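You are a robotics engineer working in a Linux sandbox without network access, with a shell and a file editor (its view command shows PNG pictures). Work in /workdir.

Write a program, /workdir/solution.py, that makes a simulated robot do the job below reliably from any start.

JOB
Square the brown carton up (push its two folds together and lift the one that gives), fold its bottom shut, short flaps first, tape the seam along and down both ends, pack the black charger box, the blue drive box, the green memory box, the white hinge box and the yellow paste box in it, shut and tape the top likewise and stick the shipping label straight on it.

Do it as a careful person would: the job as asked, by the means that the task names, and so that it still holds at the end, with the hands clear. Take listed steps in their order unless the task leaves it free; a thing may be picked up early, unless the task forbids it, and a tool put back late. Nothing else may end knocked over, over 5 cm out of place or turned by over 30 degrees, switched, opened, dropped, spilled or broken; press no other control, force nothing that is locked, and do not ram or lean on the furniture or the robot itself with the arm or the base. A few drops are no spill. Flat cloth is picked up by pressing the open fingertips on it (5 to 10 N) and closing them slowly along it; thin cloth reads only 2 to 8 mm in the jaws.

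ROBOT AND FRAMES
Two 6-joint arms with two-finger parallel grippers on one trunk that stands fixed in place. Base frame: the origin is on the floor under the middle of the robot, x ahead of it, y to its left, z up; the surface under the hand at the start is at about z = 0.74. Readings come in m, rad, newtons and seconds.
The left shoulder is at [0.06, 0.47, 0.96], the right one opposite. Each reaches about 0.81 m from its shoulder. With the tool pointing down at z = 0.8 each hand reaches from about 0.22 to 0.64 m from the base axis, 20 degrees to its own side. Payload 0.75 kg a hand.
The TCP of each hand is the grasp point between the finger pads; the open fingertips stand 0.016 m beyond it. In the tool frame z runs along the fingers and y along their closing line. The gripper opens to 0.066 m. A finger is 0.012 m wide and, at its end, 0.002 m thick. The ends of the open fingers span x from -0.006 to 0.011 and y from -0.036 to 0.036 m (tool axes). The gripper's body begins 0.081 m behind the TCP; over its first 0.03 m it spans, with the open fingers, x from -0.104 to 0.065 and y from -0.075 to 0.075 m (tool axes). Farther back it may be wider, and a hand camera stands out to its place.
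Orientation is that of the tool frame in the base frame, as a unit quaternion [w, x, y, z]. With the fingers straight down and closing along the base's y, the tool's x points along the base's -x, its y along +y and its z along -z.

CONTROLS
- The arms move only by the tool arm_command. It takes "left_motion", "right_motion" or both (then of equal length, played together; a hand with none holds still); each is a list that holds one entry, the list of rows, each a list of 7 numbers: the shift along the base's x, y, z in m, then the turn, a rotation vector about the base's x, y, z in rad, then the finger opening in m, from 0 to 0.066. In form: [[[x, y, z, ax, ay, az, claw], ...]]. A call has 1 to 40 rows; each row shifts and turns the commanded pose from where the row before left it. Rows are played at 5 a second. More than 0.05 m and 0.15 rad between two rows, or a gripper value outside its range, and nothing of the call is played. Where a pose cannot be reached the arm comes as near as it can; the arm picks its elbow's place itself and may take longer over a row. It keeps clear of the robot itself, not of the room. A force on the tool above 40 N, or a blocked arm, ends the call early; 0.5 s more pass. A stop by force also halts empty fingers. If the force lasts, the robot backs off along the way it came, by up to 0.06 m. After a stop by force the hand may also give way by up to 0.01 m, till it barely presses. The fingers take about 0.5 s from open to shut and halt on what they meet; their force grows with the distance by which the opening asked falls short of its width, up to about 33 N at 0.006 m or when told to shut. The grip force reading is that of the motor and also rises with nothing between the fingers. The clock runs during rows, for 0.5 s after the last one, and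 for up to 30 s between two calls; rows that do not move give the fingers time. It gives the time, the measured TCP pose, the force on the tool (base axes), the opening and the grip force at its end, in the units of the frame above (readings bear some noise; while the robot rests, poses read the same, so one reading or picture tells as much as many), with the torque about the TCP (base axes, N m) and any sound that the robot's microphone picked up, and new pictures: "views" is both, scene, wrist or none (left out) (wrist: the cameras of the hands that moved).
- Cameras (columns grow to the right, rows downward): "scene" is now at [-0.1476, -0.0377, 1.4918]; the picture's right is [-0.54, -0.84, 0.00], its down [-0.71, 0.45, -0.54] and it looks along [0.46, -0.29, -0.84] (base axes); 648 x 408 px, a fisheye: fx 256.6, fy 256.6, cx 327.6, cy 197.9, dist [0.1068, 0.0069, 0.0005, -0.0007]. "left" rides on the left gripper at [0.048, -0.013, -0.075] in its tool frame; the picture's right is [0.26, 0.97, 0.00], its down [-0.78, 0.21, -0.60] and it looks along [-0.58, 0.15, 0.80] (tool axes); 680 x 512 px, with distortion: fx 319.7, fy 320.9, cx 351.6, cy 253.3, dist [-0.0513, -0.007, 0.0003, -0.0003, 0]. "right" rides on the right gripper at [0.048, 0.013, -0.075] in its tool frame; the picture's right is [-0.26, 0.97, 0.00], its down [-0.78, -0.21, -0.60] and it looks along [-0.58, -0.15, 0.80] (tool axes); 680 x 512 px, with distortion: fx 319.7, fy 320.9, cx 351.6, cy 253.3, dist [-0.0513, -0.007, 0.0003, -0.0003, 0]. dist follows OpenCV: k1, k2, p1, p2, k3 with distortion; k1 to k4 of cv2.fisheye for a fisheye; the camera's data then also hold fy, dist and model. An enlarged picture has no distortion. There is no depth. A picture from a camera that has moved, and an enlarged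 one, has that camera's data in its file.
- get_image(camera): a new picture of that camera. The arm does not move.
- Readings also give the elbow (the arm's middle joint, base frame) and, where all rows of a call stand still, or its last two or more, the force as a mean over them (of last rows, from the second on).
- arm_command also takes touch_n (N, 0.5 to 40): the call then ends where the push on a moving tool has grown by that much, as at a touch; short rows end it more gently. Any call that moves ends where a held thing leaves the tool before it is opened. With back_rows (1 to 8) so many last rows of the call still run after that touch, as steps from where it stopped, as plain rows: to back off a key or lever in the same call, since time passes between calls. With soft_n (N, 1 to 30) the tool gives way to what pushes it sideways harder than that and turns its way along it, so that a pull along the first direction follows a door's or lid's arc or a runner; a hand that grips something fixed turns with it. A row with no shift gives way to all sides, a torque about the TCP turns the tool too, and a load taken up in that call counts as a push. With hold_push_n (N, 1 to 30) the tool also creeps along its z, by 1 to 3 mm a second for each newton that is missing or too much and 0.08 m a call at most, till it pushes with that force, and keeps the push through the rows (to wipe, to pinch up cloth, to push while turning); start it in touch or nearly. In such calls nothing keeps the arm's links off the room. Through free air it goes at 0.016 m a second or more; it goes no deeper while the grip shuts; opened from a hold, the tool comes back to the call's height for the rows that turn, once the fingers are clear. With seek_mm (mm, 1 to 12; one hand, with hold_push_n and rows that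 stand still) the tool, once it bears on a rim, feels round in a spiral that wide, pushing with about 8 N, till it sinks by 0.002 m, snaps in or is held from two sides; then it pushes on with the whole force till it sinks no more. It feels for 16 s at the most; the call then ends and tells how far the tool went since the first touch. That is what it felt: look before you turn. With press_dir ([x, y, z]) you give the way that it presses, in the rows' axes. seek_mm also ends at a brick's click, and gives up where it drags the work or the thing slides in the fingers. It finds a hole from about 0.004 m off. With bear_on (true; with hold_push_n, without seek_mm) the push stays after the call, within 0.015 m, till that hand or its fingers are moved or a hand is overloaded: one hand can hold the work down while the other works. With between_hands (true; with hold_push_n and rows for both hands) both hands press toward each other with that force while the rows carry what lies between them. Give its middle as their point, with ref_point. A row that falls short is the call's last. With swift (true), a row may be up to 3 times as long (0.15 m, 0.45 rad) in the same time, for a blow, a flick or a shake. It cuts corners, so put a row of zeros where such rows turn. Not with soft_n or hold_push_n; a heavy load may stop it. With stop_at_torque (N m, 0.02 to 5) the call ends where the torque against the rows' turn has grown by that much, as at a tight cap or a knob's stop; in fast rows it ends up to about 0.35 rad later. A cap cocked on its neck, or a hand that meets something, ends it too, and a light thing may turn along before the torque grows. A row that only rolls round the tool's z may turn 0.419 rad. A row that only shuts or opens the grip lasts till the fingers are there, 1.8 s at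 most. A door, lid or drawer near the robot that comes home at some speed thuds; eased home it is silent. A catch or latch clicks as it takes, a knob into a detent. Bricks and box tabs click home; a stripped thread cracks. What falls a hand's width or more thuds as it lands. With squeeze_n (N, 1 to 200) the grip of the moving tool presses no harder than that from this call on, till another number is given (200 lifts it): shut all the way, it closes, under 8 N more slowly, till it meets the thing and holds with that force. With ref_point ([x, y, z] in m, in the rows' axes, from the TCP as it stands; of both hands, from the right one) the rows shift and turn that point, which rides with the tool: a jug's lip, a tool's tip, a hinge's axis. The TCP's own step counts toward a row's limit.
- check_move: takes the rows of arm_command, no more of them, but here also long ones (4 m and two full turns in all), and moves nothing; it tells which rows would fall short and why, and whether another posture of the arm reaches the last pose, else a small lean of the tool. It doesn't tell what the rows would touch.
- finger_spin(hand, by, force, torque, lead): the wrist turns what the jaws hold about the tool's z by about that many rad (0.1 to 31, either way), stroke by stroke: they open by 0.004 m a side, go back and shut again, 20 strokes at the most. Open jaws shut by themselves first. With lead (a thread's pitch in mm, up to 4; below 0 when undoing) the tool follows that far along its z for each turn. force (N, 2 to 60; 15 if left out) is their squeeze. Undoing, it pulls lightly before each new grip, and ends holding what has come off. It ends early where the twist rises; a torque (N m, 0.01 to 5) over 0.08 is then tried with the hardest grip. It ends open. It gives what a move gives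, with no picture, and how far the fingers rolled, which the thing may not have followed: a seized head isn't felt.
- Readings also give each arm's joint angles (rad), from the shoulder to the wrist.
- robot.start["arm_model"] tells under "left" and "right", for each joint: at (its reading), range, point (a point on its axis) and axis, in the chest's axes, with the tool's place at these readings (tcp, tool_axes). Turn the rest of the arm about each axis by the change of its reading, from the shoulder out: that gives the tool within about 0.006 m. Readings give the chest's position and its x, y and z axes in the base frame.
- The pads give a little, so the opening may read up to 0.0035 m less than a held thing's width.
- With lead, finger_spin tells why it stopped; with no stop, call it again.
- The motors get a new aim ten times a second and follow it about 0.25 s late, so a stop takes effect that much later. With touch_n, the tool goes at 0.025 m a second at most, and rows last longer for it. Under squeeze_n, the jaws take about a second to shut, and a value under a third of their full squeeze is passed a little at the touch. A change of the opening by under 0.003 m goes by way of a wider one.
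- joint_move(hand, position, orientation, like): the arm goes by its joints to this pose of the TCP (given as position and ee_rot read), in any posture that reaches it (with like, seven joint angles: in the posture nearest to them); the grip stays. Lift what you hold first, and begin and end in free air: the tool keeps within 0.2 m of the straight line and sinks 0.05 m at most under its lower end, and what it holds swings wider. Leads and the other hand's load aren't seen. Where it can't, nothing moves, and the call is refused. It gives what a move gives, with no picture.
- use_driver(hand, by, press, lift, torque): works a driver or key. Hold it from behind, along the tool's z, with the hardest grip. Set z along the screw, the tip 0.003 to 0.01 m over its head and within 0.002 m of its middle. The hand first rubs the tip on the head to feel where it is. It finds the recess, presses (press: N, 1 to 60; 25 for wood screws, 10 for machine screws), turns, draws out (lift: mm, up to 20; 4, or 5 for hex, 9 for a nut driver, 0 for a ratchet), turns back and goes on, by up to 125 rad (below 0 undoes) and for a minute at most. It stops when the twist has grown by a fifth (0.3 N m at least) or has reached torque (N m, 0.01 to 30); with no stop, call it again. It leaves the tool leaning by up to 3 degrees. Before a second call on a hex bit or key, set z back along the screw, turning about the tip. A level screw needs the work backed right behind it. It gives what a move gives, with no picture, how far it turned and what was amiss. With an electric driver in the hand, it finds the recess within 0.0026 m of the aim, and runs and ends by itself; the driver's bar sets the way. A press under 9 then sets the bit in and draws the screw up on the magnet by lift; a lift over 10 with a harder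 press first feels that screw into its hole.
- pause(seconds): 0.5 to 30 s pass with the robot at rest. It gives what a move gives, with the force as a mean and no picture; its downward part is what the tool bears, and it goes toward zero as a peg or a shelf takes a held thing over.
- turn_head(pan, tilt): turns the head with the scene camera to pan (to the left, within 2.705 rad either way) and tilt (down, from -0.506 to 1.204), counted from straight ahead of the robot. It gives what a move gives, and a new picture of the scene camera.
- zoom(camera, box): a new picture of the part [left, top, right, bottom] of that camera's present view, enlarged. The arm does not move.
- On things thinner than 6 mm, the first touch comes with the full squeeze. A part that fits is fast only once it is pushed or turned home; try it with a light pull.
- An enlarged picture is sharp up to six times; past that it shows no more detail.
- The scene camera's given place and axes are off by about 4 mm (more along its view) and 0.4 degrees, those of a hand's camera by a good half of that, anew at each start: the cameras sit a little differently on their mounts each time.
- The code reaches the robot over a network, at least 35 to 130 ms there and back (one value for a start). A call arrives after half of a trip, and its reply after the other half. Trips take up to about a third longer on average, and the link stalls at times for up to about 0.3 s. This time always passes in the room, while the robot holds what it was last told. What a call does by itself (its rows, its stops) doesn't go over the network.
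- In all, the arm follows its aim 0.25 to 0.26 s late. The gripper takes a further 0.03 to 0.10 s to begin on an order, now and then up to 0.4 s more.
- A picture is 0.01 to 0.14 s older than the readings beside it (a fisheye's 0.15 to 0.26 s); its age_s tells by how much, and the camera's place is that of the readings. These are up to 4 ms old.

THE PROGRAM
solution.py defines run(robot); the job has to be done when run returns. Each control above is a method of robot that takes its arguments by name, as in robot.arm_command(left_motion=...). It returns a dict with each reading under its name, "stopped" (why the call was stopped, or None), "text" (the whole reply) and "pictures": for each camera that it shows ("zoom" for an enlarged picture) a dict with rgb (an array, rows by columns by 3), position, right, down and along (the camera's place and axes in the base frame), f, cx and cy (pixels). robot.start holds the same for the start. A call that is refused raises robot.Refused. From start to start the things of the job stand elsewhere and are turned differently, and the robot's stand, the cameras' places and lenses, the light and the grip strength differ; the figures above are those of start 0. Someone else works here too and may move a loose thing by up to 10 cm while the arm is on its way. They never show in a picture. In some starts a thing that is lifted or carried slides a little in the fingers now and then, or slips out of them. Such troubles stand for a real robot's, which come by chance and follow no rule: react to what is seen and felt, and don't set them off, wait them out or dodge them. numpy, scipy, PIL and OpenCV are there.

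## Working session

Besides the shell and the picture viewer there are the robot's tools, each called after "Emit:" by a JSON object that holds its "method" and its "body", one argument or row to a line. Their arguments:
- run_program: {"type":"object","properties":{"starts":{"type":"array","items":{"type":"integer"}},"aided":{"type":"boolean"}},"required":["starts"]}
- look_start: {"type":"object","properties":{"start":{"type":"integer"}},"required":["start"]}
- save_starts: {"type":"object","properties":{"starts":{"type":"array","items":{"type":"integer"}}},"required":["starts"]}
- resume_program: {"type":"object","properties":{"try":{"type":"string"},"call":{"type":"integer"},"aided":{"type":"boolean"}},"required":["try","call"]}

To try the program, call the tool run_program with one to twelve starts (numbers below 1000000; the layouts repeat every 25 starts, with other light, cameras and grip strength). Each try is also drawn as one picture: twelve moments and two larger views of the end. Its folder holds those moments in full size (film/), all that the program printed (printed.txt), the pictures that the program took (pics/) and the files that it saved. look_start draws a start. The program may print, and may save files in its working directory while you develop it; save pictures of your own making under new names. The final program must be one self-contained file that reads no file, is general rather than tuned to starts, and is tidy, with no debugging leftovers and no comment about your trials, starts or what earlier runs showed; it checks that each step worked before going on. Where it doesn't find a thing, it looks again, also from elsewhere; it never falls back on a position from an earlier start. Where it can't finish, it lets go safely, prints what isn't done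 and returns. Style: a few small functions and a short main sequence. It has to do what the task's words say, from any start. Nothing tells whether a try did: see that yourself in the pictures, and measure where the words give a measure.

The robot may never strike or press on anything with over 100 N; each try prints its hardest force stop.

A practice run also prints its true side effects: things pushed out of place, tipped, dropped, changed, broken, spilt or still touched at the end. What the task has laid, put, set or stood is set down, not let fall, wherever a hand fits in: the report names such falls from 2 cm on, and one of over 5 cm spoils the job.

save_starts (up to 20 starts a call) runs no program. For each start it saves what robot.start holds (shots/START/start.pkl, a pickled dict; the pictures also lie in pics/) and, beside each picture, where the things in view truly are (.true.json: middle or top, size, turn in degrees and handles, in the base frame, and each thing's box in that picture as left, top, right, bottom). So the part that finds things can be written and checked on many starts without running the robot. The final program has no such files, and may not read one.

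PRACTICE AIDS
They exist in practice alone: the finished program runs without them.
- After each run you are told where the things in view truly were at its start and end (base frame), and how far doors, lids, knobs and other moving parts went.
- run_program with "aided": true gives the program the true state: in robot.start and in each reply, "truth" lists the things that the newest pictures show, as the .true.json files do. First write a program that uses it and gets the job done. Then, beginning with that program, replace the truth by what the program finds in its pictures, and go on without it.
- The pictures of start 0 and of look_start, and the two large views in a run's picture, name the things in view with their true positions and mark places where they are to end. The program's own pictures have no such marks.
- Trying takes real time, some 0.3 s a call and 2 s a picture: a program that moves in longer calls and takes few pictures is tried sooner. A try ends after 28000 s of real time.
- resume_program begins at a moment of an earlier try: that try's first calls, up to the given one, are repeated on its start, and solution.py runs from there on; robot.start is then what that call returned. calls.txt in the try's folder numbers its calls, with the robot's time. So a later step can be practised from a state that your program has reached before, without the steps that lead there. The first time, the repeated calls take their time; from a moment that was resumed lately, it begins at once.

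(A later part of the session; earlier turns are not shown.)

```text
truly, at the start (base frame, m): brown carton middle [0.421, -0.201, 0.742], turned -77.0 degrees; black charger box middle [0.345, 0.061, 0.758], turned -62.0 degrees; brown carton inside top [0.377, -0.211, 0.833], turned -77.0 degrees; blue drive box middle [0.441, 0.104, 0.751], turned -88.0 degrees; green memory box middle [0.604, -0.156, 0.749], turned -75.0 degrees; white hinge box middle [0.648, -0.276, 0.754], turned -93.0 degrees; yellow paste box middle [0.691, -0.394, 0.751], turned 58.0 degrees; shipping label middle [0.535, 0.064, 0.815], turned -105.0 degrees; brown carton back bottom flap middle [0.366, -0.398, 0.752], turned to 0.0 degrees (shut 90.0, open 0.0); label feeder middle [0.557, 0.058, 0.777], turned -105.0 degrees; brown carton back wall middle [0.46, -0.377, 0.752], turned to 178.0 degrees (shut 90.0, open 0.0); lithium cell middle [0.396, 0.243, 0.755], turned 90.0 degrees; brown carton left wall middle [0.414, -0.172, 0.749], turned to 2.0 degrees (shut 90.0, open 0.0); lithium cell middle [0.434, 0.243, 0.755], turned -90.0 degrees; brown carton left bottom flap middle [0.324, -0.192, 0.749], turned to 0.0 degrees (shut 90.0, open 0.0); lithium cell middle [0.472, 0.243, 0.755], turned -90.0 degrees
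truly, at the end (base frame, m): brown carton middle [0.489, -0.167, 0.792], turned -59.0 degrees; shipping label middle [0.379, -0.231, 0.906], turned -149.0 degrees; brown carton left top flap middle [0.372, -0.15, 0.839], turned to 90.0 degrees (shut 90.0, open 0.0); brown carton back top flap middle [0.372, -0.24, 0.843], turned to 90.0 degrees (shut 90.0, open 0.0); brown carton front top flap middle [0.45, -0.191, 0.843], turned to 90.3 degrees (shut 90.0, open 0.0); brown carton right top flap middle [0.45, -0.281, 0.839], turned to 90.0 degrees (shut 90.0, open 0.0); brown carton back wall middle [0.333, -0.264, 0.792], turned to 90.7 degrees (shut 90.0, open 0.0); brown carton left wall middle [0.348, -0.111, 0.792], turned to 89.3 degrees (shut 90.0, open 0.0); brown carton left bottom flap middle [0.372, -0.15, 0.745], turned to 89.8 degrees (shut 90.0, open 0.0); brown carton right wall middle [0.474, -0.32, 0.792], turned to 89.3 degrees (shut 90.0, open 0.0); label feeder middle [0.557, 0.058, 0.777], turned -105.0 degrees; red tape gun middle [0.515, -0.601, 0.769], turned 15.0 degrees
truly, parts that move: brown carton back bottom flap turns from 90 (shut) to 0 (open) degrees: 0 at the start, -1.3 to 90.3 on the way, 90 at the end; brown carton back wall turns from 90 (shut) to 0 (open) degrees: 178 at the start, 45 to 178 on the way, 90.7 at the end; brown carton left wall turns from 90 (shut) to 0 (open) degrees: 2 at the start, 2 to 135 on the way, 89.3 at the end; brown carton left bottom flap turns from 90 (shut) to 0 (open) degrees: 0 at the start, 0 to 150 on the way, 89.8 at the end; brown carton front bottom flap turns from 90 (shut) to 0 (open) degrees: 0 at the start, -0.5 to 90.3 on the way, 90 at the end; brown carton left top flap turns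 from 90 (shut) to 0 (open) degrees: 0 at the start, 0 to 142.5 on the way, 90 at the end; brown carton front top flap turns from 90 (shut) to 0 (open) degrees: 0 at the start, -1.8 to 90.3 on the way, 90.3 at the end; brown carton back top flap turns from 90 (shut) to 0 (open) degrees: 0 at the start, -0.2 to 90.3 on the way, 90 at the end
ERR step 18 call 537 the carton is no longer where it was ['<lambda>', 'stick_label', 'hover_label', 'approach']

start 77: the program ran to its end; ended at 1232 s after 558 calls; force stops 1, the hardest at 61 N; side effects: none; picture: runs/074_start77/film.png
truly, at the start (base frame, m): brown carton middle [0.41, -0.075, 0.742], turned -90.0 degrees; black charger box middle [0.281, 0.257, 0.758], turned 86.0 degrees; brown carton inside top [0.365, -0.075, 0.833], turned -90.0 degrees; blue drive box middle [0.385, 0.147, 0.751], turned -76.0 degrees; green memory box middle [0.487, 0.086, 0.749], turned -163.0 degrees; white hinge box middle [0.608, -0.11, 0.754], turned -93.0 degrees; yellow paste box middle [0.618, -0.277, 0.751], turned -74.0 degrees; shipping label middle [0.508, 0.2, 0.815], turned -90.0 degrees; brown carton left bottom flap middle [0.318, -0.045, 0.749], turned to 0.0 degrees (shut 90.0, open 0.0); brown carton front bottom flap middle [0.314, -0.075, 0.742], turned to 0.0 degrees (shut 90.0, open 0.0); brown carton back bottom flap middle [0.314, -0.255, 0.752], turned to 0.0 degrees (shut 90.0, open 0.0); brown carton left wall middle [0.41, -0.045, 0.749], turned to 2.0 degrees (shut 90.0, open 0.0); label feeder middle [0.531, 0.2, 0.777], turned -90.0 degrees; brown carton back wall middle [0.41, -0.255, 0.752], turned to 178.0 degrees (shut 90.0, open 0.0); lithium cell middle [0.346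, 0.343, 0.755], turned 90.0 degrees; lithium cell middle [0.384, 0.343, 0.755], turned -90.0 degrees
truly, at the end (base frame, m): brown carton middle [0.482, -0.173, 0.792], turned -60.0 degrees; shipping label middle [0.37, -0.232, 0.845], turned -151.0 degrees; red tape gun middle [0.409, -0.521, 0.769], turned 12.0 degrees; brown carton right top flap middle [0.44, -0.286, 0.839], turned to 90.0 degrees (shut 90.0, open 0.0); lithium cell middle [0.346, 0.427, 0.755], turned -90.0 degrees; lithium cell middle [0.384, 0.427, 0.755], turned -90.0 degrees; brown carton back top flap middle [0.363, -0.243, 0.843], turned to 90.1 degrees (shut 90.0, open 0.0); lithium cell middle [0.422, 0.427, 0.755], turned 90.0 degrees; lithium cell middle [0.46, 0.427, 0.755], turned 90.0 degrees; brown carton right wall middle [0.463, -0.325, 0.792], turned to 89.3 degrees (shut 90.0, open 0.0); lithium cell middle [0.346, 0.343, 0.755], turned 90.0 degrees; lithium cell middle [0.384, 0.343, 0.755], turned -90.0 degrees; cell cradle middle [0.42, 0.385, 0.744], turned -90.0 degrees; grey pack shell middle [0.318, 0.64, 0.746], turned -90.0 degrees; lithium cell middle [0.498, 0.427, 0.755], turned -90.0 degrees; brown carton back wall middle [0.323, -0.266, 0.792], turned to 90.7 degrees (shut 90.0, open 0.0)
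truly, parts that move: brown carton left bottom flap turns from 90 (shut) to 0 (open) degrees: 0 at the start, 0 to 150 on the way, 89.7 at the end; brown carton front bottom flap turns from 90 (shut) to 0 (open) degrees: 0 at the start, 0 to 90.3 on the way, 90 at the end; brown carton back bottom flap turns from 90 (shut) to 0 (open) degrees: 0 at the start, 0 to 90.3 on the way, 90 at the end; brown carton left wall turns from 90 (shut) to 0 (open) degrees: 2 at the start, 2 to 90.2 on the way, 89.3 at the end; brown carton back wall turns from 90 (shut) to 0 (open) degrees: 178 at the start, 45 to 178 on the way, 90.7 at the end; brown carton left top flap turns from 90 (shut) to 0 (open) degrees: 0 at the start, 0 to 142.5 on the way, 90 at the end; brown carton front top flap turns from 90 (shut) to 0 (open) degrees: 0 at the start, -0.6 to 90.3 on the way, 90.2 at the end; brown carton back top flap turns from 90 (shut) to 0 (open) degrees: 0 at the start, -0.6 to 90.3 on the way, 90.1 at the end
END

start 79: the program ran to its end; ended at 1359 s after 622 calls; force stops 0; side effects: none; picture: runs/074_start79/film.png
truly, at the start (base frame, m): black charger box middle [0.329, 0.086, 0.758], turned -89.0 degrees; brown carton inside top [0.39, -0.251, 0.833], turned -94.0 degrees; blue drive box middle [0.348, -0.047, 0.751], turned 125.0 degrees; green memory box middle [0.568, -0.056, 0.749], turned -172.0 degrees; white hinge box middle [0.694, -0.165, 0.754], turned 72.0 degrees; yellow paste box middle [0.707, -0.368, 0.751], turned 107.0 degrees; shipping label middle [0.582, 0.071, 0.815], turned -98.0 degrees; grey pack shell middle [0.368, 0.49, 0.746], turned -90.0 degrees; brown carton left bottom flap middle [0.344, -0.218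, 0.749], turned to 0.0 degrees (shut 90.0, open 0.0); brown carton front bottom flap middle [0.338, -0.248, 0.742], turned to 0.0 degrees (shut 90.0, open 0.0); brown carton left wall middle [0.436, -0.224, 0.749], turned to 2.0 degrees (shut 90.0, open 0.0); brown carton back bottom flap middle [0.327, -0.427, 0.752], turned to 0.0 degrees (shut 90.0, open 0.0); brown carton back wall middle [0.423, -0.433, 0.752], turned to 178.0 degrees (shut 90.0, open 0.0); brown carton left top flap middle [0.529, -0.229, 0.749], turned to 0.0 degrees (shut 90.0, open 0.0); lithium cell middle [0.395, 0.277, 0.755], turned -90.0 degrees; lithium cell middle [0.433, 0.277, 0.755], turned -90.0 degrees
truly, at the end (base frame, m): brown carton middle [0.439, -0.319, 0.792], turned -92.0 degrees; black charger box middle [0.329, 0.086, 0.758], turned -89.0 degrees; brown carton inside top [0.347, -0.316, 0.748], turned -92.0 degrees; blue drive box middle [0.361, -0.402, 0.758], turned -171.0 degrees; green memory box middle [0.565, -0.057, 0.749], turned -171.0 degrees; white hinge box middle [0.694, -0.165, 0.754], turned 72.0 degrees; yellow paste box middle [0.707, -0.368, 0.751], turned 107.0 degrees; shipping label middle [0.582, 0.071, 0.815], turned -98.0 degrees; brown carton right top flap middle [0.344, -0.441, 0.885], turned to -0.0 degrees (shut 90.0, open 0.0); brown carton back top flap middle [0.256, -0.32, 0.889], turned to 0.4 degrees (shut 90.0, open 0.0); brown carton front top flap middle [0.439, -0.319, 0.889], turned to 0.6 degrees (shut 90.0, open 0.0); brown carton right wall middle [0.343, -0.441, 0.792], turned to 87.9 degrees (shut 90.0, open 0.0); grey pack shell middle [0.368, 0.49, 0.746], turned -90.0 degrees; brown carton left top flap middle [0.351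, -0.197, 0.885], turned to -0.0 degrees (shut 90.0, open 0.0); brown carton back wall middle [0.255, -0.32, 0.792], turned to 92.1 degrees (shut 90.0, open 0.0); brown carton right bottom flap middle [0.343, -0.395, 0.746], turned to 89.9 degrees (shut 90.0, open 0.0)
truly, parts that move: brown carton left bottom flap turns from 90 (shut) to 0 (open) degrees: 0 at the start, 0 to 149.6 on the way, 89.9 at the end; brown carton front bottom flap turns from 90 (shut) to 0 (open) degrees: 0 at the start, -1.5 to 90.3 on the way, 90.1 at the end; brown carton left wall turns from 90 (shut) to 0 (open) degrees: 2 at the start, 2 to 135 on the way, 87.9 at the end; brown carton back bottom flap turns from 90 (shut) to 0 (open) degrees: 0 at the start, -1.4 to 90.3 on the way, 90.1 at the end; brown carton back wall turns from 90 (shut) to 0 (open) degrees: 178 at the start, 45 to 178 on the way, 92.1 at the end; brown carton left top flap turns from 90 (shut) to 0 (open) degrees: 0 at the start, 0 to 0 on the way, -0 at the end; brown carton front top flap turns from 90 (shut) to 0 (open) degrees: 0 at the start, -0.6 to 0.9 on the way, 0.6 at the end; brown carton back top flap turns from 90 (shut) to 0 (open) degrees: 0 at the start, 0 to 1.1 on the way, 0.4 at the end
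ERR step 9 call 622 the green memory box does not come within reach ['job', 'persist', '<lambda>', 'pack_box']

start 80: the program ran to its end; ended at 1536 s after 652 calls; force stops 0; side effects: none; picture: runs/074_start80/film.png
truly, at the start (base frame, m): brown carton middle [0.339, -0.131, 0.742], turned -66.0 degrees; black charger box middle [0.44, 0.222, 0.758], turned 34.0 degrees; brown carton inside top [0.299, -0.149, 0.833], turned -66.0 degrees; blue drive box middle [0.448, 0.085, 0.751], turned -2.0 degrees; green memory box middle [0.571, 0.033, 0.749], turned 18.0 degrees; white hinge box middle [0.628, -0.17, 0.754], turned 55.0 degrees; yellow paste box middle [0.643, -0.293, 0.751], turned 83.0 degrees; shipping label middle [0.576, 0.187, 0.815], turned -63.0 degrees; brown carton back wall middle [0.414, -0.294, 0.752], turned to 178.0 degrees (shut 90.0, open 0.0); brown carton left wall middle [0.327, -0.103, 0.749], turned to 2.0 degrees (shut 90.0, open 0.0); brown carton front bottom flap middle [0.252, -0.17, 0.742], turned to 0.0 degrees (shut 90.0, open 0.0); brown carton back bottom flap middle [0.326, -0.334, 0.752], turned to 0.0 degrees (shut 90.0, open 0.0); brown carton left bottom flap middle [0.243, -0.141, 0.749], turned to 0.0 degrees (shut 90.0, open 0.0); brown carton front top flap middle [0.427, -0.091, 0.742], turned to 0.0 degrees (shut 90.0, open 0.0); brown carton back top flap middle [0.501, -0.255, 0.752], turned to 0.0 degrees (shut 90.0, open 0.0); brown carton left top flap middle [0.411, -0.065, 0.749], turned to 0.0 degrees (shut 90.0, open 0.0)
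truly, at the end (base frame, m): brown carton middle [0.477, -0.172, 0.792], turned -61.0 degrees; shipping label middle [0.365, -0.231, 0.846], turned -151.0 degrees; brown carton right top flap middle [0.434, -0.284, 0.839], turned to 90.0 degrees (shut 90.0, open 0.0); lithium cell middle [0.346, 0.427, 0.755], turned -90.0 degrees; lithium cell middle [0.384, 0.427, 0.755], turned -90.0 degrees; lithium cell middle [0.422, 0.427, 0.755], turned 90.0 degrees; red tape gun middle [0.454, -0.472, 0.769], turned 18.0 degrees; brown carton back top flap middle [0.358, -0.24, 0.843], turned to 90.0 degrees (shut 90.0, open 0.0); lithium cell middle [0.46, 0.427, 0.755], turned 90.0 degrees; brown carton right wall middle [0.457, -0.324, 0.792], turned to 89.3 degrees (shut 90.0, open 0.0); lithium cell middle [0.346, 0.343, 0.755], turned 90.0 degrees; lithium cell middle [0.384, 0.343, 0.755], turned -90.0 degrees; cell cradle middle [0.42, 0.385, 0.744], turned -90.0 degrees; grey pack shell middle [0.318, 0.64, 0.746], turned -90.0 degrees; lithium cell middle [0.498, 0.427, 0.755], turned -90.0 degrees; lithium cell middle [0.422, 0.343, 0.755], turned -90.0 degrees
truly, parts that move: brown carton back wall turns from 90 (shut) to 0 (open) degrees: 178 at the start, 45 to 178 on the way, 90.7 at the end; brown carton left wall turns from 90 (shut) to 0 (open) degrees: 2 at the start, 2 to 135 on the way, 89.3 at the end; brown carton front bottom flap turns from 90 (shut) to 0 (open) degrees: 0 at the start, -1.4 to 90.3 on the way, 90 at the end; brown carton back bottom flap turns from 90 (shut) to 0 (open) degrees: 0 at the start, -1.4 to 90.3 on the way, 90 at the end; brown carton left bottom flap turns from 90 (shut) to 0 (open) degrees: 0 at the start, 0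 to 149.6 on the way, 89.7 at the end; brown carton front top flap turns from 90 (shut) to 0 (open) degrees: 0 at the start, -1.6 to 90.3 on the way, 90.2 at the end; brown carton back top flap turns from 90 (shut) to 0 (open) degrees: 0 at the start, 0 to 90.3 on the way, 90 at the end; brown carton left top flap turns from 90 (shut) to 0 (open) degrees: 0 at the start, 0 to 142.5 on the way, 90 at the end
END

start 82: the program ran to its end; ended at 861 s after 350 calls; force stops 0; side effects: none; picture: runs/074_start82/film.png
truly, at the start (base frame, m): brown carton middle [0.449, -0.021, 0.742], turned -99.0 degrees; black charger box middle [0.354, 0.182, 0.758], turned 69.0 degrees; brown carton inside top [0.405, -0.015, 0.833], turned -99.0 degrees; blue drive box middle [0.47, 0.235, 0.751], turned -80.0 degrees; green memory box middle [0.662, 0.121, 0.749], turned 34.0 degrees; white hinge box middle [0.667, -0.113, 0.754], turned -136.0 degrees; yellow paste box middle [0.657, -0.286, 0.751], turned 121.0 degrees; shipping label middle [0.558, 0.25, 0.815], turned -90.0 degrees; brown carton back bottom flap middle [0.327, -0.185, 0.752], turned to 0.0 degrees (shut 90.0, open 0.0); brown carton back wall middle [0.423, -0.199, 0.752], turned to 178.0 degrees (shut 90.0, open 0.0); brown carton front bottom flap middle [0.354, -0.007, 0.742], turned to 0.0 degrees (shut 90.0, open 0.0); label feeder middle [0.581, 0.25, 0.777], turned -90.0 degrees; brown carton left bottom flap middle [0.362, 0.022, 0.749], turned to 0.0 degrees (shut 90.0, open 0.0); lithium cell middle [0.396, 0.393, 0.755], turned 90.0 degrees; lithium cell middle [0.434, 0.393, 0.755], turned -90.0 degrees; brown carton left wall middle [0.454, 0.008, 0.749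], turned to 2.0 degrees (shut 90.0, open 0.0)
truly, at the end (base frame, m): brown carton middle [0.372, -0.218, 0.925], turned -66.0 degrees; black charger box middle [0.354, 0.182, 0.758], turned 69.0 degrees; brown carton inside top [0.413, -0.2, 0.834], turned -66.0 degrees; blue drive box middle [0.47, 0.235, 0.751], turned -80.0 degrees; green memory box middle [0.662, 0.121, 0.749], turned 34.0 degrees; white hinge box middle [0.667, -0.113, 0.754], turned -136.0 degrees; yellow paste box middle [0.657, -0.286, 0.751], turned 121.0 degrees; shipping label middle [0.558, 0.25, 0.815], turned -90.0 degrees; brown carton right top flap middle [0.34, -0.371, 0.834], turned to -0.0 degrees (shut 90.0, open 0.0); brown carton front top flap middle [0.285, -0.258, 0.924], turned to 1.6 degrees (shut 90.0, open 0.0); brown carton right wall middle [0.424, -0.332, 0.833], turned to 87.9 degrees (shut 90.0, open 0.0); lithium cell middle [0.396, 0.477, 0.755], turned -90.0 degrees; lithium cell middle [0.434, 0.477, 0.755], turned -90.0 degrees; lithium cell middle [0.396, 0.393, 0.755], turned 90.0 degrees; lithium cell middle [0.472, 0.477, 0.755], turned 90.0 degrees; lithium cell middle [0.434, 0.393, 0.755], turned -90.0 degrees
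truly, parts that move: brown carton back bottom flap turns from 90 (shut) to 0 (open) degrees: 0 at the start, 0 to 90.3 on the way, 90.2 at the end; brown carton back wall turns from 90 (shut) to 0 (open) degrees: 178 at the start, 45 to 178 on the way, 92.1 at the end; brown carton front bottom flap turns from 90 (shut) to 0 (open) degrees: 0 at the start, 0 to 90.3 on the way, 90 at the end; brown carton left bottom flap turns from 90 (shut) to 0 (open) degrees: 0 at the start, 0 to 148.7 on the way, 90 at the end; brown carton left wall turns from 90 (shut) to 0 (open) degrees: 2 at the start, 2 to 91.2 on the way, 87.9 at the end; brown carton back top flap turns from 90 (shut) to 0 (open) degrees: 0 at the start, -0.8 to 0.8 on the way, 0.8 at the end; brown carton right wall turns from 90 (shut) to 0 (open) degrees: 2 at the start, 2 to 135 on the way, 87.9 at the end; brown carton right bottom flap turns from 90 (shut) to 0 (open) degrees: -0 at the start, -0 to 150.8 on the way, 90 at the end
ERR step 6 call 350 the carton did not come along ['persist', '<lambda>', 'stand_up', 'move_carton']

start 90: the program ran to its end; ended at 1375 s after 690 calls; force stops 0; side effects: none; picture: runs/074_start90/film.png
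truly, at the start (base frame, m): brown carton middle [0.387, -0.251, 0.742], turned -87.0 degrees; black charger box middle [0.286, 0.059, 0.758], turned -95.0 degrees; brown carton inside top [0.343, -0.254, 0.833], turned -87.0 degrees; blue drive box middle [0.447, 0.07, 0.751], turned -55.0 degrees; green memory box middle [0.628, -0.209, 0.749], turned 120.0 degrees; white hinge box middle [0.614, -0.097, 0.754], turned -98.0 degrees; yellow paste box middle [0.619, -0.337, 0.751], turned 123.0 degrees; shipping label middle [0.57, 0.057, 0.815], turned -85.0 degrees; lithium cell middle [0.346, 0.193, 0.755], turned 90.0 degrees; lithium cell middle [0.384, 0.193, 0.755], turned -90.0 degrees; lithium cell middle [0.422, 0.193, 0.755], turned -90.0 degrees; lithium cell middle [0.46, 0.193, 0.755], turned -90.0 degrees; brown carton back wall middle [0.397, -0.431, 0.752], turned to 178.0 degrees (shut 90.0, open 0.0); brown carton back top flap middle [0.493, -0.425, 0.752], turned to 0.0 degrees (shut 90.0, open 0.0); cell cradle middle [0.42, 0.235, 0.744], turned -90.0 degrees; brown carton left wall middle [0.385, -0.221, 0.749], turned to 2.0 degrees (shut 90.0, open 0.0)
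truly, at the end (base frame, m): brown carton middle [0.392, -0.33, 0.793], turned -91.0 degrees; black charger box middle [0.286, 0.059, 0.758], turned -95.0 degrees; blue drive box middle [0.435, -0.005, 0.751], turned -55.0 degrees; green memory box middle [0.628, -0.209, 0.749], turned 120.0 degrees; white hinge box middle [0.614, -0.097, 0.754], turned -98.0 degrees; yellow paste box middle [0.619, -0.337, 0.751], turned 123.0 degrees; shipping label middle [0.57, 0.057, 0.815], turned -85.0 degrees; label feeder middle [0.593, 0.059, 0.777], turned -85.0 degrees; lithium cell middle [0.422, 0.193, 0.755], turned -90.0 degrees; lithium cell middle [0.46, 0.193, 0.755], turned -90.0 degrees; lithium cell middle [0.384, 0.193, 0.755], turned -90.0 degrees; lithium cell middle [0.346, 0.193, 0.755], turned 90.0 degrees; cell cradle middle [0.42, 0.235, 0.744], turned -90.0 degrees; brown carton left wall middle [0.302, -0.208, 0.793], turned to 89.0 degrees (shut 90.0, open 0.0); brown carton left top flap middle [0.301, -0.208, 0.885], turned to -0.0 degrees (shut 90.0, open 0.0); lithium cell middle [0.422, 0.277, 0.755], turned 90.0 degrees
truly, parts that move: brown carton back wall turns from 90 (shut) to 0 (open) degrees: 178 at the start, 45 to 178 on the way, 91 at the end; brown carton back top flap turns from 90 (shut) to 0 (open) degrees: 0 at the start, -0.4 to 1.5 on the way, 0.5 at the end; brown carton left wall turns from 90 (shut) to 0 (open) degrees: 2 at the start, 2 to 135 on the way, 89 at the end; brown carton back bottom flap turns from 90 (shut) to 0 (open) degrees: 0 at the start, 0 to 90.4 on the way, 90.2 at the end; brown carton front top flap turns from 90 (shut) to 0 (open) degrees: 0 at the start, -0.6 to 1.2 on the way, 0.8 at the end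; brown carton left bottom flap turns from 90 (shut) to 0 (open) degrees: 0 at the start, 0 to 147.9 on the way, 89.9 at the end; brown carton front bottom flap turns from 90 (shut) to 0 (open) degrees: 0 at the start, 0 to 90.3 on the way, 89.9 at the end; brown carton left top flap turns from 90 (shut) to 0 (open) degrees: 0 at the start, 0 to 0 on the way, -0 at the end
ERR step 7 call 686 the robot refused a call (it found no way there; nothing moved) ['travel', 'hop', '_traced', 'call']
```

```bash
cd /workdir; cat dev/lg.sh; for s in 83 89 97 84 99 76 75 77 79 80 82 90; do echo "== $s"; grep -h "TROUBLE" runs/074_start$s/log.txt | cut -c1-130 | head -12; done
```

```text
#!/bin/bash
# lg.sh run start from to : compact log between calls
cd /workdir; awk -v a=${3:-0} -v b=${4:-9999} '{n=substr($1,2)+0} $1~/^\[[0-9]+\]/ && n>=a && n<=b' runs/$1_start$2/log.txt | grep -vE "\] (way|plan|box|CHECKPOINT|bundle|scan|snap) " | grep -E "${G:-.}" | sed -E "s/ \[[-0-9. ]{20,}\]//g; s/ r[0-9.]+ F/ F/g; s/\[ +/[/g; s/ +/ /g; s/([^0-9])0\./\1./g; s/'//g" | cut -c1-${W:-190}
== 83
[345] TROUBLE the arms have no room to work
[616] TROUBLE the carton is not to be seen
[679] TROUBLE the carton is not to be seen
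[742] TROUBLE the carton is not to be seen
[805] TROUBLE the carton is not to be seen
== 89
[287] TROUBLE the carton is no longer where it was
[583] TROUBLE the tape has a gap or a short end
== 97
== 84
== 99
[58] TROUBLE the white hinge box is no longer where it was
[102] TROUBLE the arms have no room to work
== 76
== 75
[522] TROUBLE the carton is no longer where it was
[527] TROUBLE the carton is no longer where it was
[532] TROUBLE the carton is no longer where it was
[537] TROUBLE the carton is no longer where it was
== 77
== 79
[352] TROUBLE the green memory box does not come within reach
[442] TROUBLE the green memory box does not come within reach
[532] TROUBLE the green memory box does not come within reach
[622] TROUBLE the green memory box does not come within reach
== 80
[277] TROUBLE the arms have no room to work
[467] TROUBLE the carton did not come along
[485] TROUBLE the carton did not come along
== 82
[268] TROUBLE the carton did not come along
[295] TROUBLE the carton did not come along
[322] TROUBLE the carton did not come along
[350] TROUBLE the carton did not come along
== 90
[225] TROUBLE the tape gun has turned in the fingers
[340] TROUBLE the tape gun has turned in the fingers
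[466] TROUBLE the tape has a gap or a short end
[632] TROUBLE the robot refused a call (it found no way there; nothing moved)
[650] TROUBLE the robot refused a call (it found no way there; nothing moved)
[668] TROUBLE the robot refused a call (it found no way there; nothing moved)
[686] TROUBLE the robot refused a call (it found no way there; nothing moved)
```

```bash
cd /workdir && grep -n "STEP 18" runs/074_start75/log.txt; awk '/STEP 18/{f=1} f' runs/074_start75/log.txt | grep -v "^\[[0-9]*\] plan\|way " | cut -c1-230 | head -70
```

```text
1126:[506] STEP 18 stick the label on
[506] STEP 18 stick the label on
[507] SEE carton h 0.06 0.39 moved 0 0 0 0.0 err -5 0 0 0.0 lean 0.0 {'rtf': 90.0, 'btf': 90.0, 'rw': 89.3, 'bw': 90.7}
[508] label 0.0 [-0.025 -0.23   0.     0.     0.    -0.354]
[509] SEE carton h 0.06 0.40 moved -0 1 0 0.6 err -5 1 0 0.6 lean 0.0 {'rtf': 90.0, 'btf': 90.0, 'rw': 89.3, 'bw': 90.7}
[510] SEE label h 0.48 0.73 moved -0 -0 0 0.3 err 0 -0 0 0.7
[511] t1159  L p[0.436 0.09  0.858] e[-2  1  1] r0.4 F[0 0 2] w21.9 [ 1.   0.6  1.9 -2.   0.8  0.9] 
[513] SEE label lh 0.45 0.61 moved -0 0 0 0.1 err 0 0 0 0.6
[514] t1162  L p[0.477 0.081 0.823] e[1 2 2] r0.2 F[-2  2  2] w21.9  
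[515] t1164  L p[0.48  0.08  0.831] e[3 1 9] r1.4 F[-8  7 10] w0.1  {'squeeze_n': 200}
[516] t1168  L p[0.467 0.082 0.962] e[0 0 0] r0.4 F[ 0 -1 -3] w0.0 [ 1.   0.4  1.8 -1.7  0.7  0.4] 
[518] SEE carton lh 0.07 0.38 moved -0 -1 0 0.5 err -5 0 0 0.1 lean 0.0 {'ltf': 90.0, 'lw': 89.3, 'ftf': 90.3}
[519] t1174  L p[ 0.423 -0.093  1.049] e[0 0 1] r0.5 F[-2  3  0] w0.0  
[520] t1175  L p[ 0.381 -0.159  1.001] e[-3  2  7] r0.3 F[-1  4  2] w0.0 [ 1.1  0.7  1.2 -1.   0.2 -0.5] R p[ 0.344 -0.498  1.117] e[-1  0  0] r0.5 F[1 0 1] w65.6 [-0.1 -0.4  1.8  0.   1.6 -0.1] 
[521] t1176  L p[ 0.351 -0.192  0.944] e[-3 -2  0] r0.4 F[-1  5  2] w0.0  
[522] SEE carton h 0.05 0.43 moved -52 23 0 0.2 err -58 23 0 0.2 lean 0.0 {'btf': 90.0, 'ltf': 90.0, 'ftf': 90.3, 'bw': 90.7, 'rtf': 90.0, 'lw': 89.3, 'lbf': 89.8, 'bbf': 90.0}
[522] TROUBLE the carton is no longer where it was
[523] t1178  L p[ 0.352 -0.192  0.945] e[1 0 0] r0.4 F[ 0 -3  0] w0.0 [ 1.2  0.8  1.1 -0.9  0.2 -0.6] R p[ 0.344 -0.498  1.117] e[-1  0  0] r0.5 F[1 0 0] w65.6 [-0.1 -0.4  1.8  0.   1.6 -0.1] 
[524] t1180  L p[ 0.351 -0.192  1.045] e[0 0 1] r0.3 F[-1 -1 -2] w0.0  
[525] SEE carton h 0.06 0.42 moved 53 -23 0 0.3 err -5 0 0 0.0 lean 0.0 {'btf': 90.0, 'ltf': 90.0, 'ftf': 90.3, 'rtf': 90.0, 'bw': 90.7, 'lw': 89.3, 'lbf': 89.8, 'bbf': 90.0}
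[526] t1183  L p[ 0.355 -0.19   0.945] e[1 0 0] r0.3 F[ 0 -1  2] w0.0  
[527] SEE carton h 0.05 0.43 moved -53 23 0 0.3 err -57 23 0 0.3 lean 0.0 {'ltf': 90.0, 'btf': 90.0, 'ftf': 90.3, 'rtf': 90.0, 'bw': 90.7, 'lw': 89.3, 'lbf': 89.8, 'bbf': 90.0}
[527] TROUBLE the carton is no longer where it was
[528] t1185  L p[ 0.355 -0.19   0.944] e[ 0  1 -1] r0.3 F[ 0  3 -1] w0.0 [ 1.2  0.8  1.1 -0.9  0.2 -0.7] R p[ 0.344 -0.498  1.117] e[-1  0  0] r0.5 F[1 0 0] w65.6 [-0.1 -0.4  1.8  0.   1.6 -0.1] 
[529] t1187  L p[ 0.355 -0.191  1.046] e[0 0 1] r0.3 F[ 0  0 -2] w0.0  
[530] SEE carton h 0.06 0.43 moved 53 -23 0 0.5 err -5 0 0 0.2 lean 0.0 {'btf': 90.0, 'ltf': 90.0, 'ftf': 90.3, 'rtf': 90.0, 'bw': 90.7, 'lw': 89.3, 'lbf': 89.8, 'rw': 89.3}
[531] t1190  L p[ 0.354 -0.191  0.945] e[ 0 -1  1] r0.2 F[ 0 -1  2] w0.0  
[532] SEE carton h 0.05 0.43 moved -53 22 0 0.5 err -57 23 0 0.3 lean 0.0 {'btf': 90.0, 'ltf': 90.0, 'ftf': 90.3, 'rtf': 90.0, 'bw': 90.7, 'lw': 89.3, 'lbf': 89.8, 'bbf': 90.0}
[532] TROUBLE the carton is no longer where it was
[533] t1192  L p[ 0.354 -0.191  0.944] e[ 0  0 -1] r0.3 F[ 0  0 -1] w0.0 [ 1.2  0.8  1.1 -0.8  0.2 -0.7] R p[ 0.344 -0.498  1.117] e[-1 -1  0] r0.6 F[0 1 1] w65.6 [-0.1 -0.4  1.8  0.   1.5 -0.1] 
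[534] t1194  L p[ 0.354 -0.191  1.047] e[0 0 1] r0.2 F[ 0 -1 -2] w0.0  
[535] SEE carton h 0.06 0.42 moved 52 -22 0 0.2 err -5 1 0 0.1 lean 0.0 {'btf': 90.0, 'ltf': 90.0, 'ftf': 90.3, 'rtf': 90.0, 'bw': 90.7, 'lw': 89.3, 'lbf': 89.8, 'rw': 89.3}
[536] t1197  L p[ 0.354 -0.189  0.943] e[ 1  1 -2] r0.2 F[ 1 -1  1] w0.0  
[537] SEE carton h 0.05 0.43 moved -53 22 0 0.3 err -58 23 0 0.4 lean 0.0 {'ltf': 90.0, 'btf': 90.0, 'ftf': 90.3, 'rtf': 90.0, 'bw': 90.7, 'lw': 89.3, 'lbf': 89.8, 'bbf': 90.0}
[537] TROUBLE the carton is no longer where it was
[537] Traceback (most recent call last):
  File "solution.py", line 2681, in run
    try: main(robot); print('END')
         ~~~~^^^^^^^
  File "solution.py", line 2687, in main
    rig=Rig(robot); rig.calls=0; calibrate(rig); scan(rig); rig.step=0; checkpoint(rig); job(rig)
                                                                                         ~~~^^^^^
  File "solution.py", line 2678, in job
    persist(rig,lambda rig:step(rig,rig.world['carton']))
    ~~~~~~~^^^^^^^^^^^^^^^^^^^^^^^^^^^^^^^^^^^^^^^^^^^^^^
  File "solution.py", line 2481, in persist
    return step(rig, *arguments)
  File "solution.py", line 2678, in <lambda>
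    persist(rig,lambda rig:step(rig,rig.world['carton']))
                           ~~~~^^^^^^^^^^^^^^^^^^^^^^^^^
  File "solution.py", line 2428, in stick_label
    lay_label(rig, carton, hover_label(rig, carton))
                           ~~~~~~~~~~~^^^^^^^^^^^^^
  File "solution.py", line 2397, in hover_label
    (lay,) = approach(rig, "carton", [lay], close=False)
             ~~~~~~~~^^^^^^^^^^^^^^^^^^^^^^^^^^^^^^^^^^^
  File "solution.py", line 1270, in approach
    raise Failed(f"the {name} is no longer where it was")
<run_path>.Failed: the carton is no longer where it was
```

```bash
cd /workdir && cat dev/sv.py; G="SEE|TROUBLE|STEP|no rip" W=150 dev/lg.sh 074 83 555 620; python3 dev/sv.py a 2 0.9 '074_start75/522_see*' '074_start75/507_see*' '074_start83/60[0-9]_see*carton*'
```

```text
#!/usr/bin/env python3
"""sv.py out cols scale pattern... : overlays of saved sightings (magenta = found, cyan = truth)"""
import sys; sys.path.insert(0,'/workdir/dev')
from data import *
def look_of(d):
    n=d['name']; return d['thing'].look if n=='carton' else Gun.look if 'gun' in n else new_feeder().look if 'feeder' in n else new_box(n).look
if __name__=='__main__':
    ims=[]
    for pat in sys.argv[4:]:
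        for f in sorted(glob.glob('/workdir/runs/'+pat)):
            d=thaw(f)
            if 'views' not in d: ims.append(unpack_view(d).rgb); continue
            for v in map(unpack_view,d['views']):
                im=v.rgb.copy(); im[np.isnan(v.tones[...,0])]//=2
                if d['true'] is not None: show(v,look_of(d),d['true'],(0,255,255),im)
                ims.append(show(v,look_of(d),d['s'].frame,im=im)); cv2.putText(im,f.split('_start')[1][:-4],(3,22),0,.7,(255,255,0),2)
    save(sys.argv[1],tile(ims,int(sys.argv[2])),float(sys.argv[3]))
[555] SEE carton h .06 .42 moved 1 -2 0 .3 err -2 -0 0 .2 lean .0 {btf: 53.0, rtf: 88.1, rw: 89.3, bw: 90.7, ftf: 53.0}
[556] SEE tape h .27 .56 moved -0 0 0 .0 err -1 -2 0 .0
[558] SEE tape h .28 .57 moved -0 0 0 .0 err -1 -1 0 .0
[563] SEE carton h .06 .42 moved 0 -0 0 .0 err -2 -0 0 .2 lean .0 {rw: 89.3, rtf: 88.1, btf: 53.0, bw: 90.7, rbf: 89.7}
[567] SEE carton lh .06 .42 moved 1 -1 0 .1 err -1 -1 0 .1 lean .0 {ltf: 88.1, btf: 53.0, ftf: 53.0, lw: 89.3, lbf: 89.7, bw: 90.7, rtf: 88.1}
[568] SEE held h .11 .34 moved -1 -5 -1 1.5 err -2 -1 2 .8
[573] SEE carton lh .09 .50 moved -2 -1 0 .2 err -3 -1 0 .2 lean .0 {ltf: 90.1, lw: 89.3, btf: 90.3, ftf: 90.3, lbf: 89.8, bw: 90.7, bbf: 90.0}
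[580] SEE carton lh .10 .50 moved 1 0 0 .2 err -2 -1 0 .4 lean .0 {ltf: 90.1, lw: 89.3, btf: 90.3, ftf: 90.3, lbf: 89.8, bw: 90.7, bbf: 90.0}
[581] SEE held h .14 .38 moved 5 -12 -7 5.3 err 2 -2 -2 1.4
[591] SEE carton lh .10 .47 moved -0 -2 0 .2 err -3 -3 0 .6 lean .0 {ltf: 90.0, lw: 89.3, ftf: 90.3, lbf: 89.8, fbf: 90.0, btf: 90.2}
[592] SEE held h .16 .41 moved -4 3 3 2.6 err -1 -4 1 2.2
[603] SEE carton lh .03 .32 moved -3 3 0 1.8 err -6 -0 0 1.2 lean .0 {ltf: 90.0, lw: 89.3, ftf: 90.3, lbf: 89.8, fbf: 90.0, btf: 90.2}
[616] SEE tape h .28 .58 moved 4 -4 0 .2 err -0 -2 0 .2
[616] TROUBLE the carton is not to be seen
[617] SEE carton h .06 .43 moved 3 0 0 1.1 err 0 -3 0 .5 lean .0 {rtf: 90.0, btf: 90.1, rw: 89.3, bw: 90.7, ftf: 90.2}
[618] SEE tape h .27 .56 moved -0 -0 0 .1 err -1 -2 0 .3
[620] SEE tape h .26 .55 moved -0 0 0 .0 err -1 -2 0 .3
```

View /workdir/tmp/a.png

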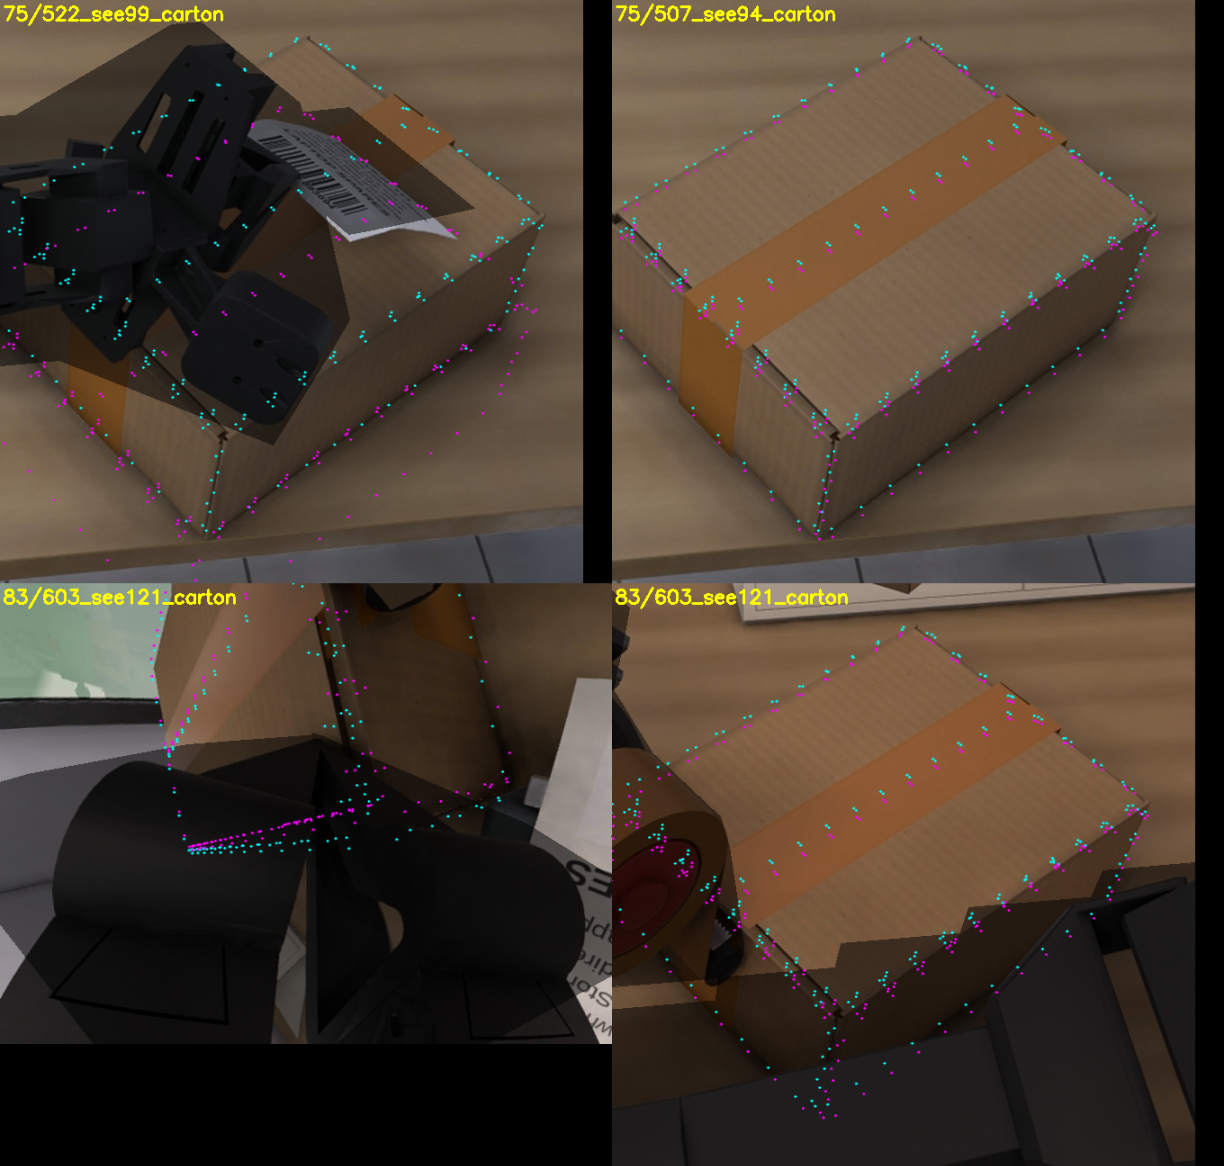

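```bash
cd /workdir && W=170 dev/lg.sh 074 82 238 270; echo; W=170 dev/lg.sh 074 80 445 490
```

```text
[238] t538 R p[.345 -.497 1.117] e[0 0 0] F[0 0 -2] w65.8 
[239] SEE carton h .09 .49 moved -27 2 0 14.2 err -1 3 0 .1 lean .0 {rtf: -.0, ftf: 1.6, rw: 87.9, rbf: 90.0}
[240] STEP 6 stand it up
[241] SEE carton h .10 .50 moved -1 -0 0 .1 err -2 3 0 .1 lean .0 {rtf: -.0, ftf: 1.6, rw: 87.9, rbf: 90.0}
[241] room .0057
[242] t572 R p[.538 -.583 1.064] e[0 -1 -1] F[2 1 1] w.1 
[243] t574 L p[.345 .497 1.121] e[0 1 5] F[0 0 0] w66.0 R p[.555 -.504 1.019] e[1 1 9] F[0 1 0] w.1 
[244] t576 R p[.435 -.383 .904] e[0 0 0] F[1 0 1] w.1 
[245] t581 L p[.548 .253 .995] e[-1 1 0] F[0 0 1] w59.9 
[246] t582 L p[.519 .118 .967] e[3 1 11] F[1 -1 3] w59.9 R p[.434 -.384 .903] e[-1 0 0] F[0 0 0] w.1 
[247] t586 L p[.299 -.05 .893] e[0 -1 0] F[1 -1 1] w59.9 
[250] SEE carton lrh .13 .48 moved 0 0 0 .1 err -2 3 0 .1 lean .0 {rw: 87.9, lw: 87.9, rtf: -.0, ltf: -.0, lbf: 90.0, fbf: 90.0, ftf: 1.6}
[251] t587 L p[.309 -.069 .86 ] e[-1 3 7] F[0 3 2] w59.9 R p[.424 -.36 .864] e[-1 0 1] F[1 -1 2] w.1 left hand out of reach, approached as far as the arm can: row 2 (row 
[252] t588 L p[.309 -.069 .86 ] e[-1 2 6] F[0 4 2] w59.9 R p[.424 -.36 .863] e[0 -1 -1] F[0 -1 -2] w.1 
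[253] t589 L p[.309 -.069 .86 ] e[0 0 0] F[1 -1 -1] w59.9 R p[.424 -.36 .863] e[0 -1 -1] F[0 0 -3] w.1 
[254] t590 L p[.309 -.069 .86 ] e[0 0 0] F[0 0 -2] w59.9 R p[.424 -.36 .863] e[0 -1 -1] F[1 0 -1] w.1 
[255] t590 L p[.309 -.069 .86 ] e[0 0 0] F[1 -2 -2] w59.9 R p[.424 -.36 .863] e[0 0 0] F[0 -1 -2] w.1 
[256] t592 L p[.309 -.069 .86 ] e[0 0 0] F[0 0 -2] w66.2 {squeeze_n: 200}
[257] t593 L p[.303 -.04 .89 ] e[0 0 0] F[2 -3 -4] w66.2 
[258] t595 R p[.424 -.36 .864] e[0 0 0] F[-1 0 0] w12.2 {squeeze_n: 200}
[259] t596 R p[.414 -.381 .911] e[0 0 -1] F[1 0 -4] w12.2 
[260] t600 L p[.519 .127 .953] e[1 2 1] F[0 0 -3] w66.2 
[261] t601 L p[.549 .257 .984] e[-1 -1 -8] F[0 0 -2] w66.2 R p[.414 -.381 .912] e[1 0 0] F[1 0 -2] w12.2 
[262] t606 L p[.344 .496 1.116] e[-1 0 0] F[1 -1 -2] w66.2 
[263] t608 R p[.538 -.504 1.014] e[0 1 -1] F[0 -1 0] w65.5 
[264] t610 L p[.345 .496 1.117] e[-1 0 0] F[0 -1 -2] w66.2 R p[.525 -.583 1.06 ] e[-1 -1 -8] F[0 0 -3] w65.5 
[265] t614 R p[.344 -.496 1.117] e[0 1 -1] F[1 0 -1] w65.5 
[266] SEE carton h .00 .19 moved 12 7 0 1.4 err -22 -102 0 25.7 lean .0 {rtf: -.0, ftf: 1.6, rw: 87.9, fbf: 90.0}
[268] SEE carton rh .08 .47 moved -99 67 0 31.5 err -2 3 0 .2 lean .0 {rtf: -.0, ftf: 1.6, rw: 87.9, fbf: 90.0}
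[268] TROUBLE the carton did not come along
[269] SEE carton h .10 .50 moved 0 -0 0 .1 err -2 3 0 .1 lean .0 {rtf: -.0, ftf: 1.6, rw: 87.9, fbf: 90.0}
[269] room .0047
[270] t654 R p[.538 -.582 1.065] e[0 0 0] F[0 1 2] w.1 

[445] t1053 R p[.346 -.5 1.118] e[0 0 0] F[-1 1 -3] w65.8 
[446] SEE carton h .10 .44 moved -5 -0 0 .7 err -2 0 0 1.1 lean .0 {rtf: -.5, ftf: 1.3, btf: .9, rw: 87.9}
[446] room .4296
[447] t1061 R p[.452 -.657 1.128] e[1 0 -1] F[2 0 2] w.1 
[448] t1062 L p[.343 .499 1.118] e[-3 0 1] F[0 0 0] w65.9 R p[.457 -.612 1.082] e[2 1 7] F[1 2 1] w.1 
[449] t1065 R p[.293 -.482 .863] e[-1 1 1] F[0 1 2] w.1 
[450] t1069 L p[.559 .121 .996] e[-2 -2 2] F[-3 3 1] w60.2 
[451] t1071 L p[.414 -.068 .913] e[-2 1 6] F[-2 4 3] w60.2 R p[.292 -.482 .863] e[-2 1 1] F[0 0 0] w.1 
[452] t1072 L p[.297 -.125 .856] e[-2 -1 0] F[-4 5 2] w60.2 
[455] SEE carton lrh .11 .41 moved 3 -0 0 .4 err 1 -0 0 .8 lean .0 {rtf: -.5, ltf: -.0, lw: 87.9, rw: 87.9, lbf: 89.7, rbf: 89.7, btf: .9, ftf: 1.3}
[456] t1076 L p[.303 -.148 .817] e[0 0 2] F[-3 5 1] w60.2 R p[.296 -.458 .823] e[0 0 1] F[0 -2 2] w.1 
[457] t1078 L p[.303 -.169 .817] e[1 0 1] F[-2 13 4] w59.6 R p[.298 -.44 .823] e[1 -2 1] F[2 -10 -2] w.1 
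[458] t1083 L p[.321 -.109 .818] e[-8 -3 1] F[-6 9 3] w60.3 R p[.472 -.335 .823] e[1 -1 0] F[0 -8 1] w.1 
[459] t1085 L p[.321 -.109 .818] e[-8 -4 1] F[-5 7 3] w59.9 R p[.472 -.335 .823] e[2 -1 1] F[-2 -2 1] w.1 
[460] t1087 L p[.308 -.071 .857] e[0 1 0] F[2 -4 -3] w59.9 R p[.492 -.369 .863] e[0 0 1] F[-1 1 -2] w.1 
[461] t1088 L p[.331 -.058 .869] e[3 2 0] F[1 -4 -2] w66.0 
[462] t1089 L p[.428 .05 .933] e[-2 0 -9] F[0 1 -3] w66.0 R p[.492 -.369 .863] e[0 -1 1] F[-1 0 -2] w.1 
[463] t1094 L p[.346 .499 1.118] e[0 1 1] F[0 1 -2] w66.0 
[464] t1097 R p[.641 -.45 1.062] e[-1 0 -1] F[4 0 0] w65.5 
[465] t1098 L p[.347 .499 1.119] e[0 1 2] F[-1 1 -2] w66.0 R p[.617 -.543 1.129] e[3 2 -4] F[4 -1 -1] w65.5 
[466] t1102 R p[.346 -.499 1.119] e[0 1 1] F[3 0 1] w65.5 
[467] SEE carton h .10 .44 moved -12 -6 0 3.2 err -5 2 0 .4 lean .0 {rtf: -.5, btf: .9, rw: 87.9}
[467] TROUBLE the carton did not come along
[468] SEE carton h .11 .46 moved -0 -0 0 .2 err -5 2 0 .6 lean .0 {rtf: -.5, btf: .9, rw: 87.9}
[468] room .4296
[469] t1113 R p[.472 -.381 .862] e[0 0 0] F[0 0 1] w.0 
[470] t1118 L p[.451 .09 .948] e[0 -1 1] F[0 0 1] w59.9 
[471] t1119 L p[.36 -.031 .895] e[1 -3 10] F[1 0 2] w59.9 R p[.471 -.38 .861] e[-1 1 -1] F[-1 0 1] w.0 
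[472] t1120 L p[.296 -.067 .857] e[-1 0 1] F[1 -1 1] w59.9 
[475] SEE carton lrh .13 .44 moved -0 0 0 .4 err -5 2 0 .2 lean .0 {rtf: -.5, ltf: -.0, rw: 87.9, lw: 87.9, rbf: 89.7, lbf: 89.7, btf: .9}
[476] t1124 L p[.31 -.087 .817] e[1 1 1] F[-2 4 2] w59.9 R p[.458 -.359 .823] e[0 1 1] F[1 0 2] w.0 
[477] t1126 L p[.32 -.105 .818] e[1 1 2] F[-7 12 5] w59.9 R p[.45 -.345 .823] e[2 -3 1] F[7 -7 -2] w.0 
[478] t1129 L p[.321 -.105 .819] e[-4 -1 2] F[-4 10 -1] w60.1 R p[.467 -.335 .823] e[0 -2 1] F[-1 -8 1] w.0 
[479] t1130 L p[.321 -.105 .819] e[-5 -1 2] F[-3 5 -2] w60.1 R p[.468 -.335 .823] e[1 -2 1] F[-2 -2 1] w.0 
[480] t1132 L p[.304 -.07 .858] e[0 1 1] F[3 -4 -3] w60.2 R p[.489 -.367 .862] e[0 0 0] F[0 1 -2] w.0 
[481] t1133 L p[.326 -.056 .868] e[2 3 -2] F[0 0 -3] w66.1 
[482] t1134 L p[.426 .05 .934] e[-1 1 -8] F[0 -1 -3] w66.1 R p[.489 -.367 .863] e[1 -1 1] F[0 1 -2] w.0 
[483] t1139 L p[.346 .499 1.117] e[0 0 0] F[0 1 -2] w66.1 
[484] t1145 R p[.345 -.5 1.118] e[-1 0 0] F[2 -1 0] w66.2 
[485] SEE carton h .10 .44 moved -9 -3 0 2.7 err -2 2 0 .5 lean .0 {rtf: -.5, btf: .9, rw: 87.9}
[485] TROUBLE the carton did not come along
[486] SEE carton h .11 .45 moved 0 -0 0 .1 err -2 2 0 .5 lean .0 {rtf: -.5, btf: .9, rw: 87.9}
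[486] room .4296
[487] t1156 R p[.476 -.377 .863] e[0 1 1] F[0 0 2] w.1 
[488] t1161 L p[.45 .092 .946] e[-1 -1 0] F[-1 0 2] w59.9 
[489] t1162 L p[.361 -.029 .895] e[1 -3 10] F[0 -1 2] w59.9 R p[.475 -.376 .862] e[-1 2 0] F[0 0 2] w.1 
[490] t1164 L p[.297 -.066 .855] e[-1 -1 0] F[1 0 1] w59.9 
```

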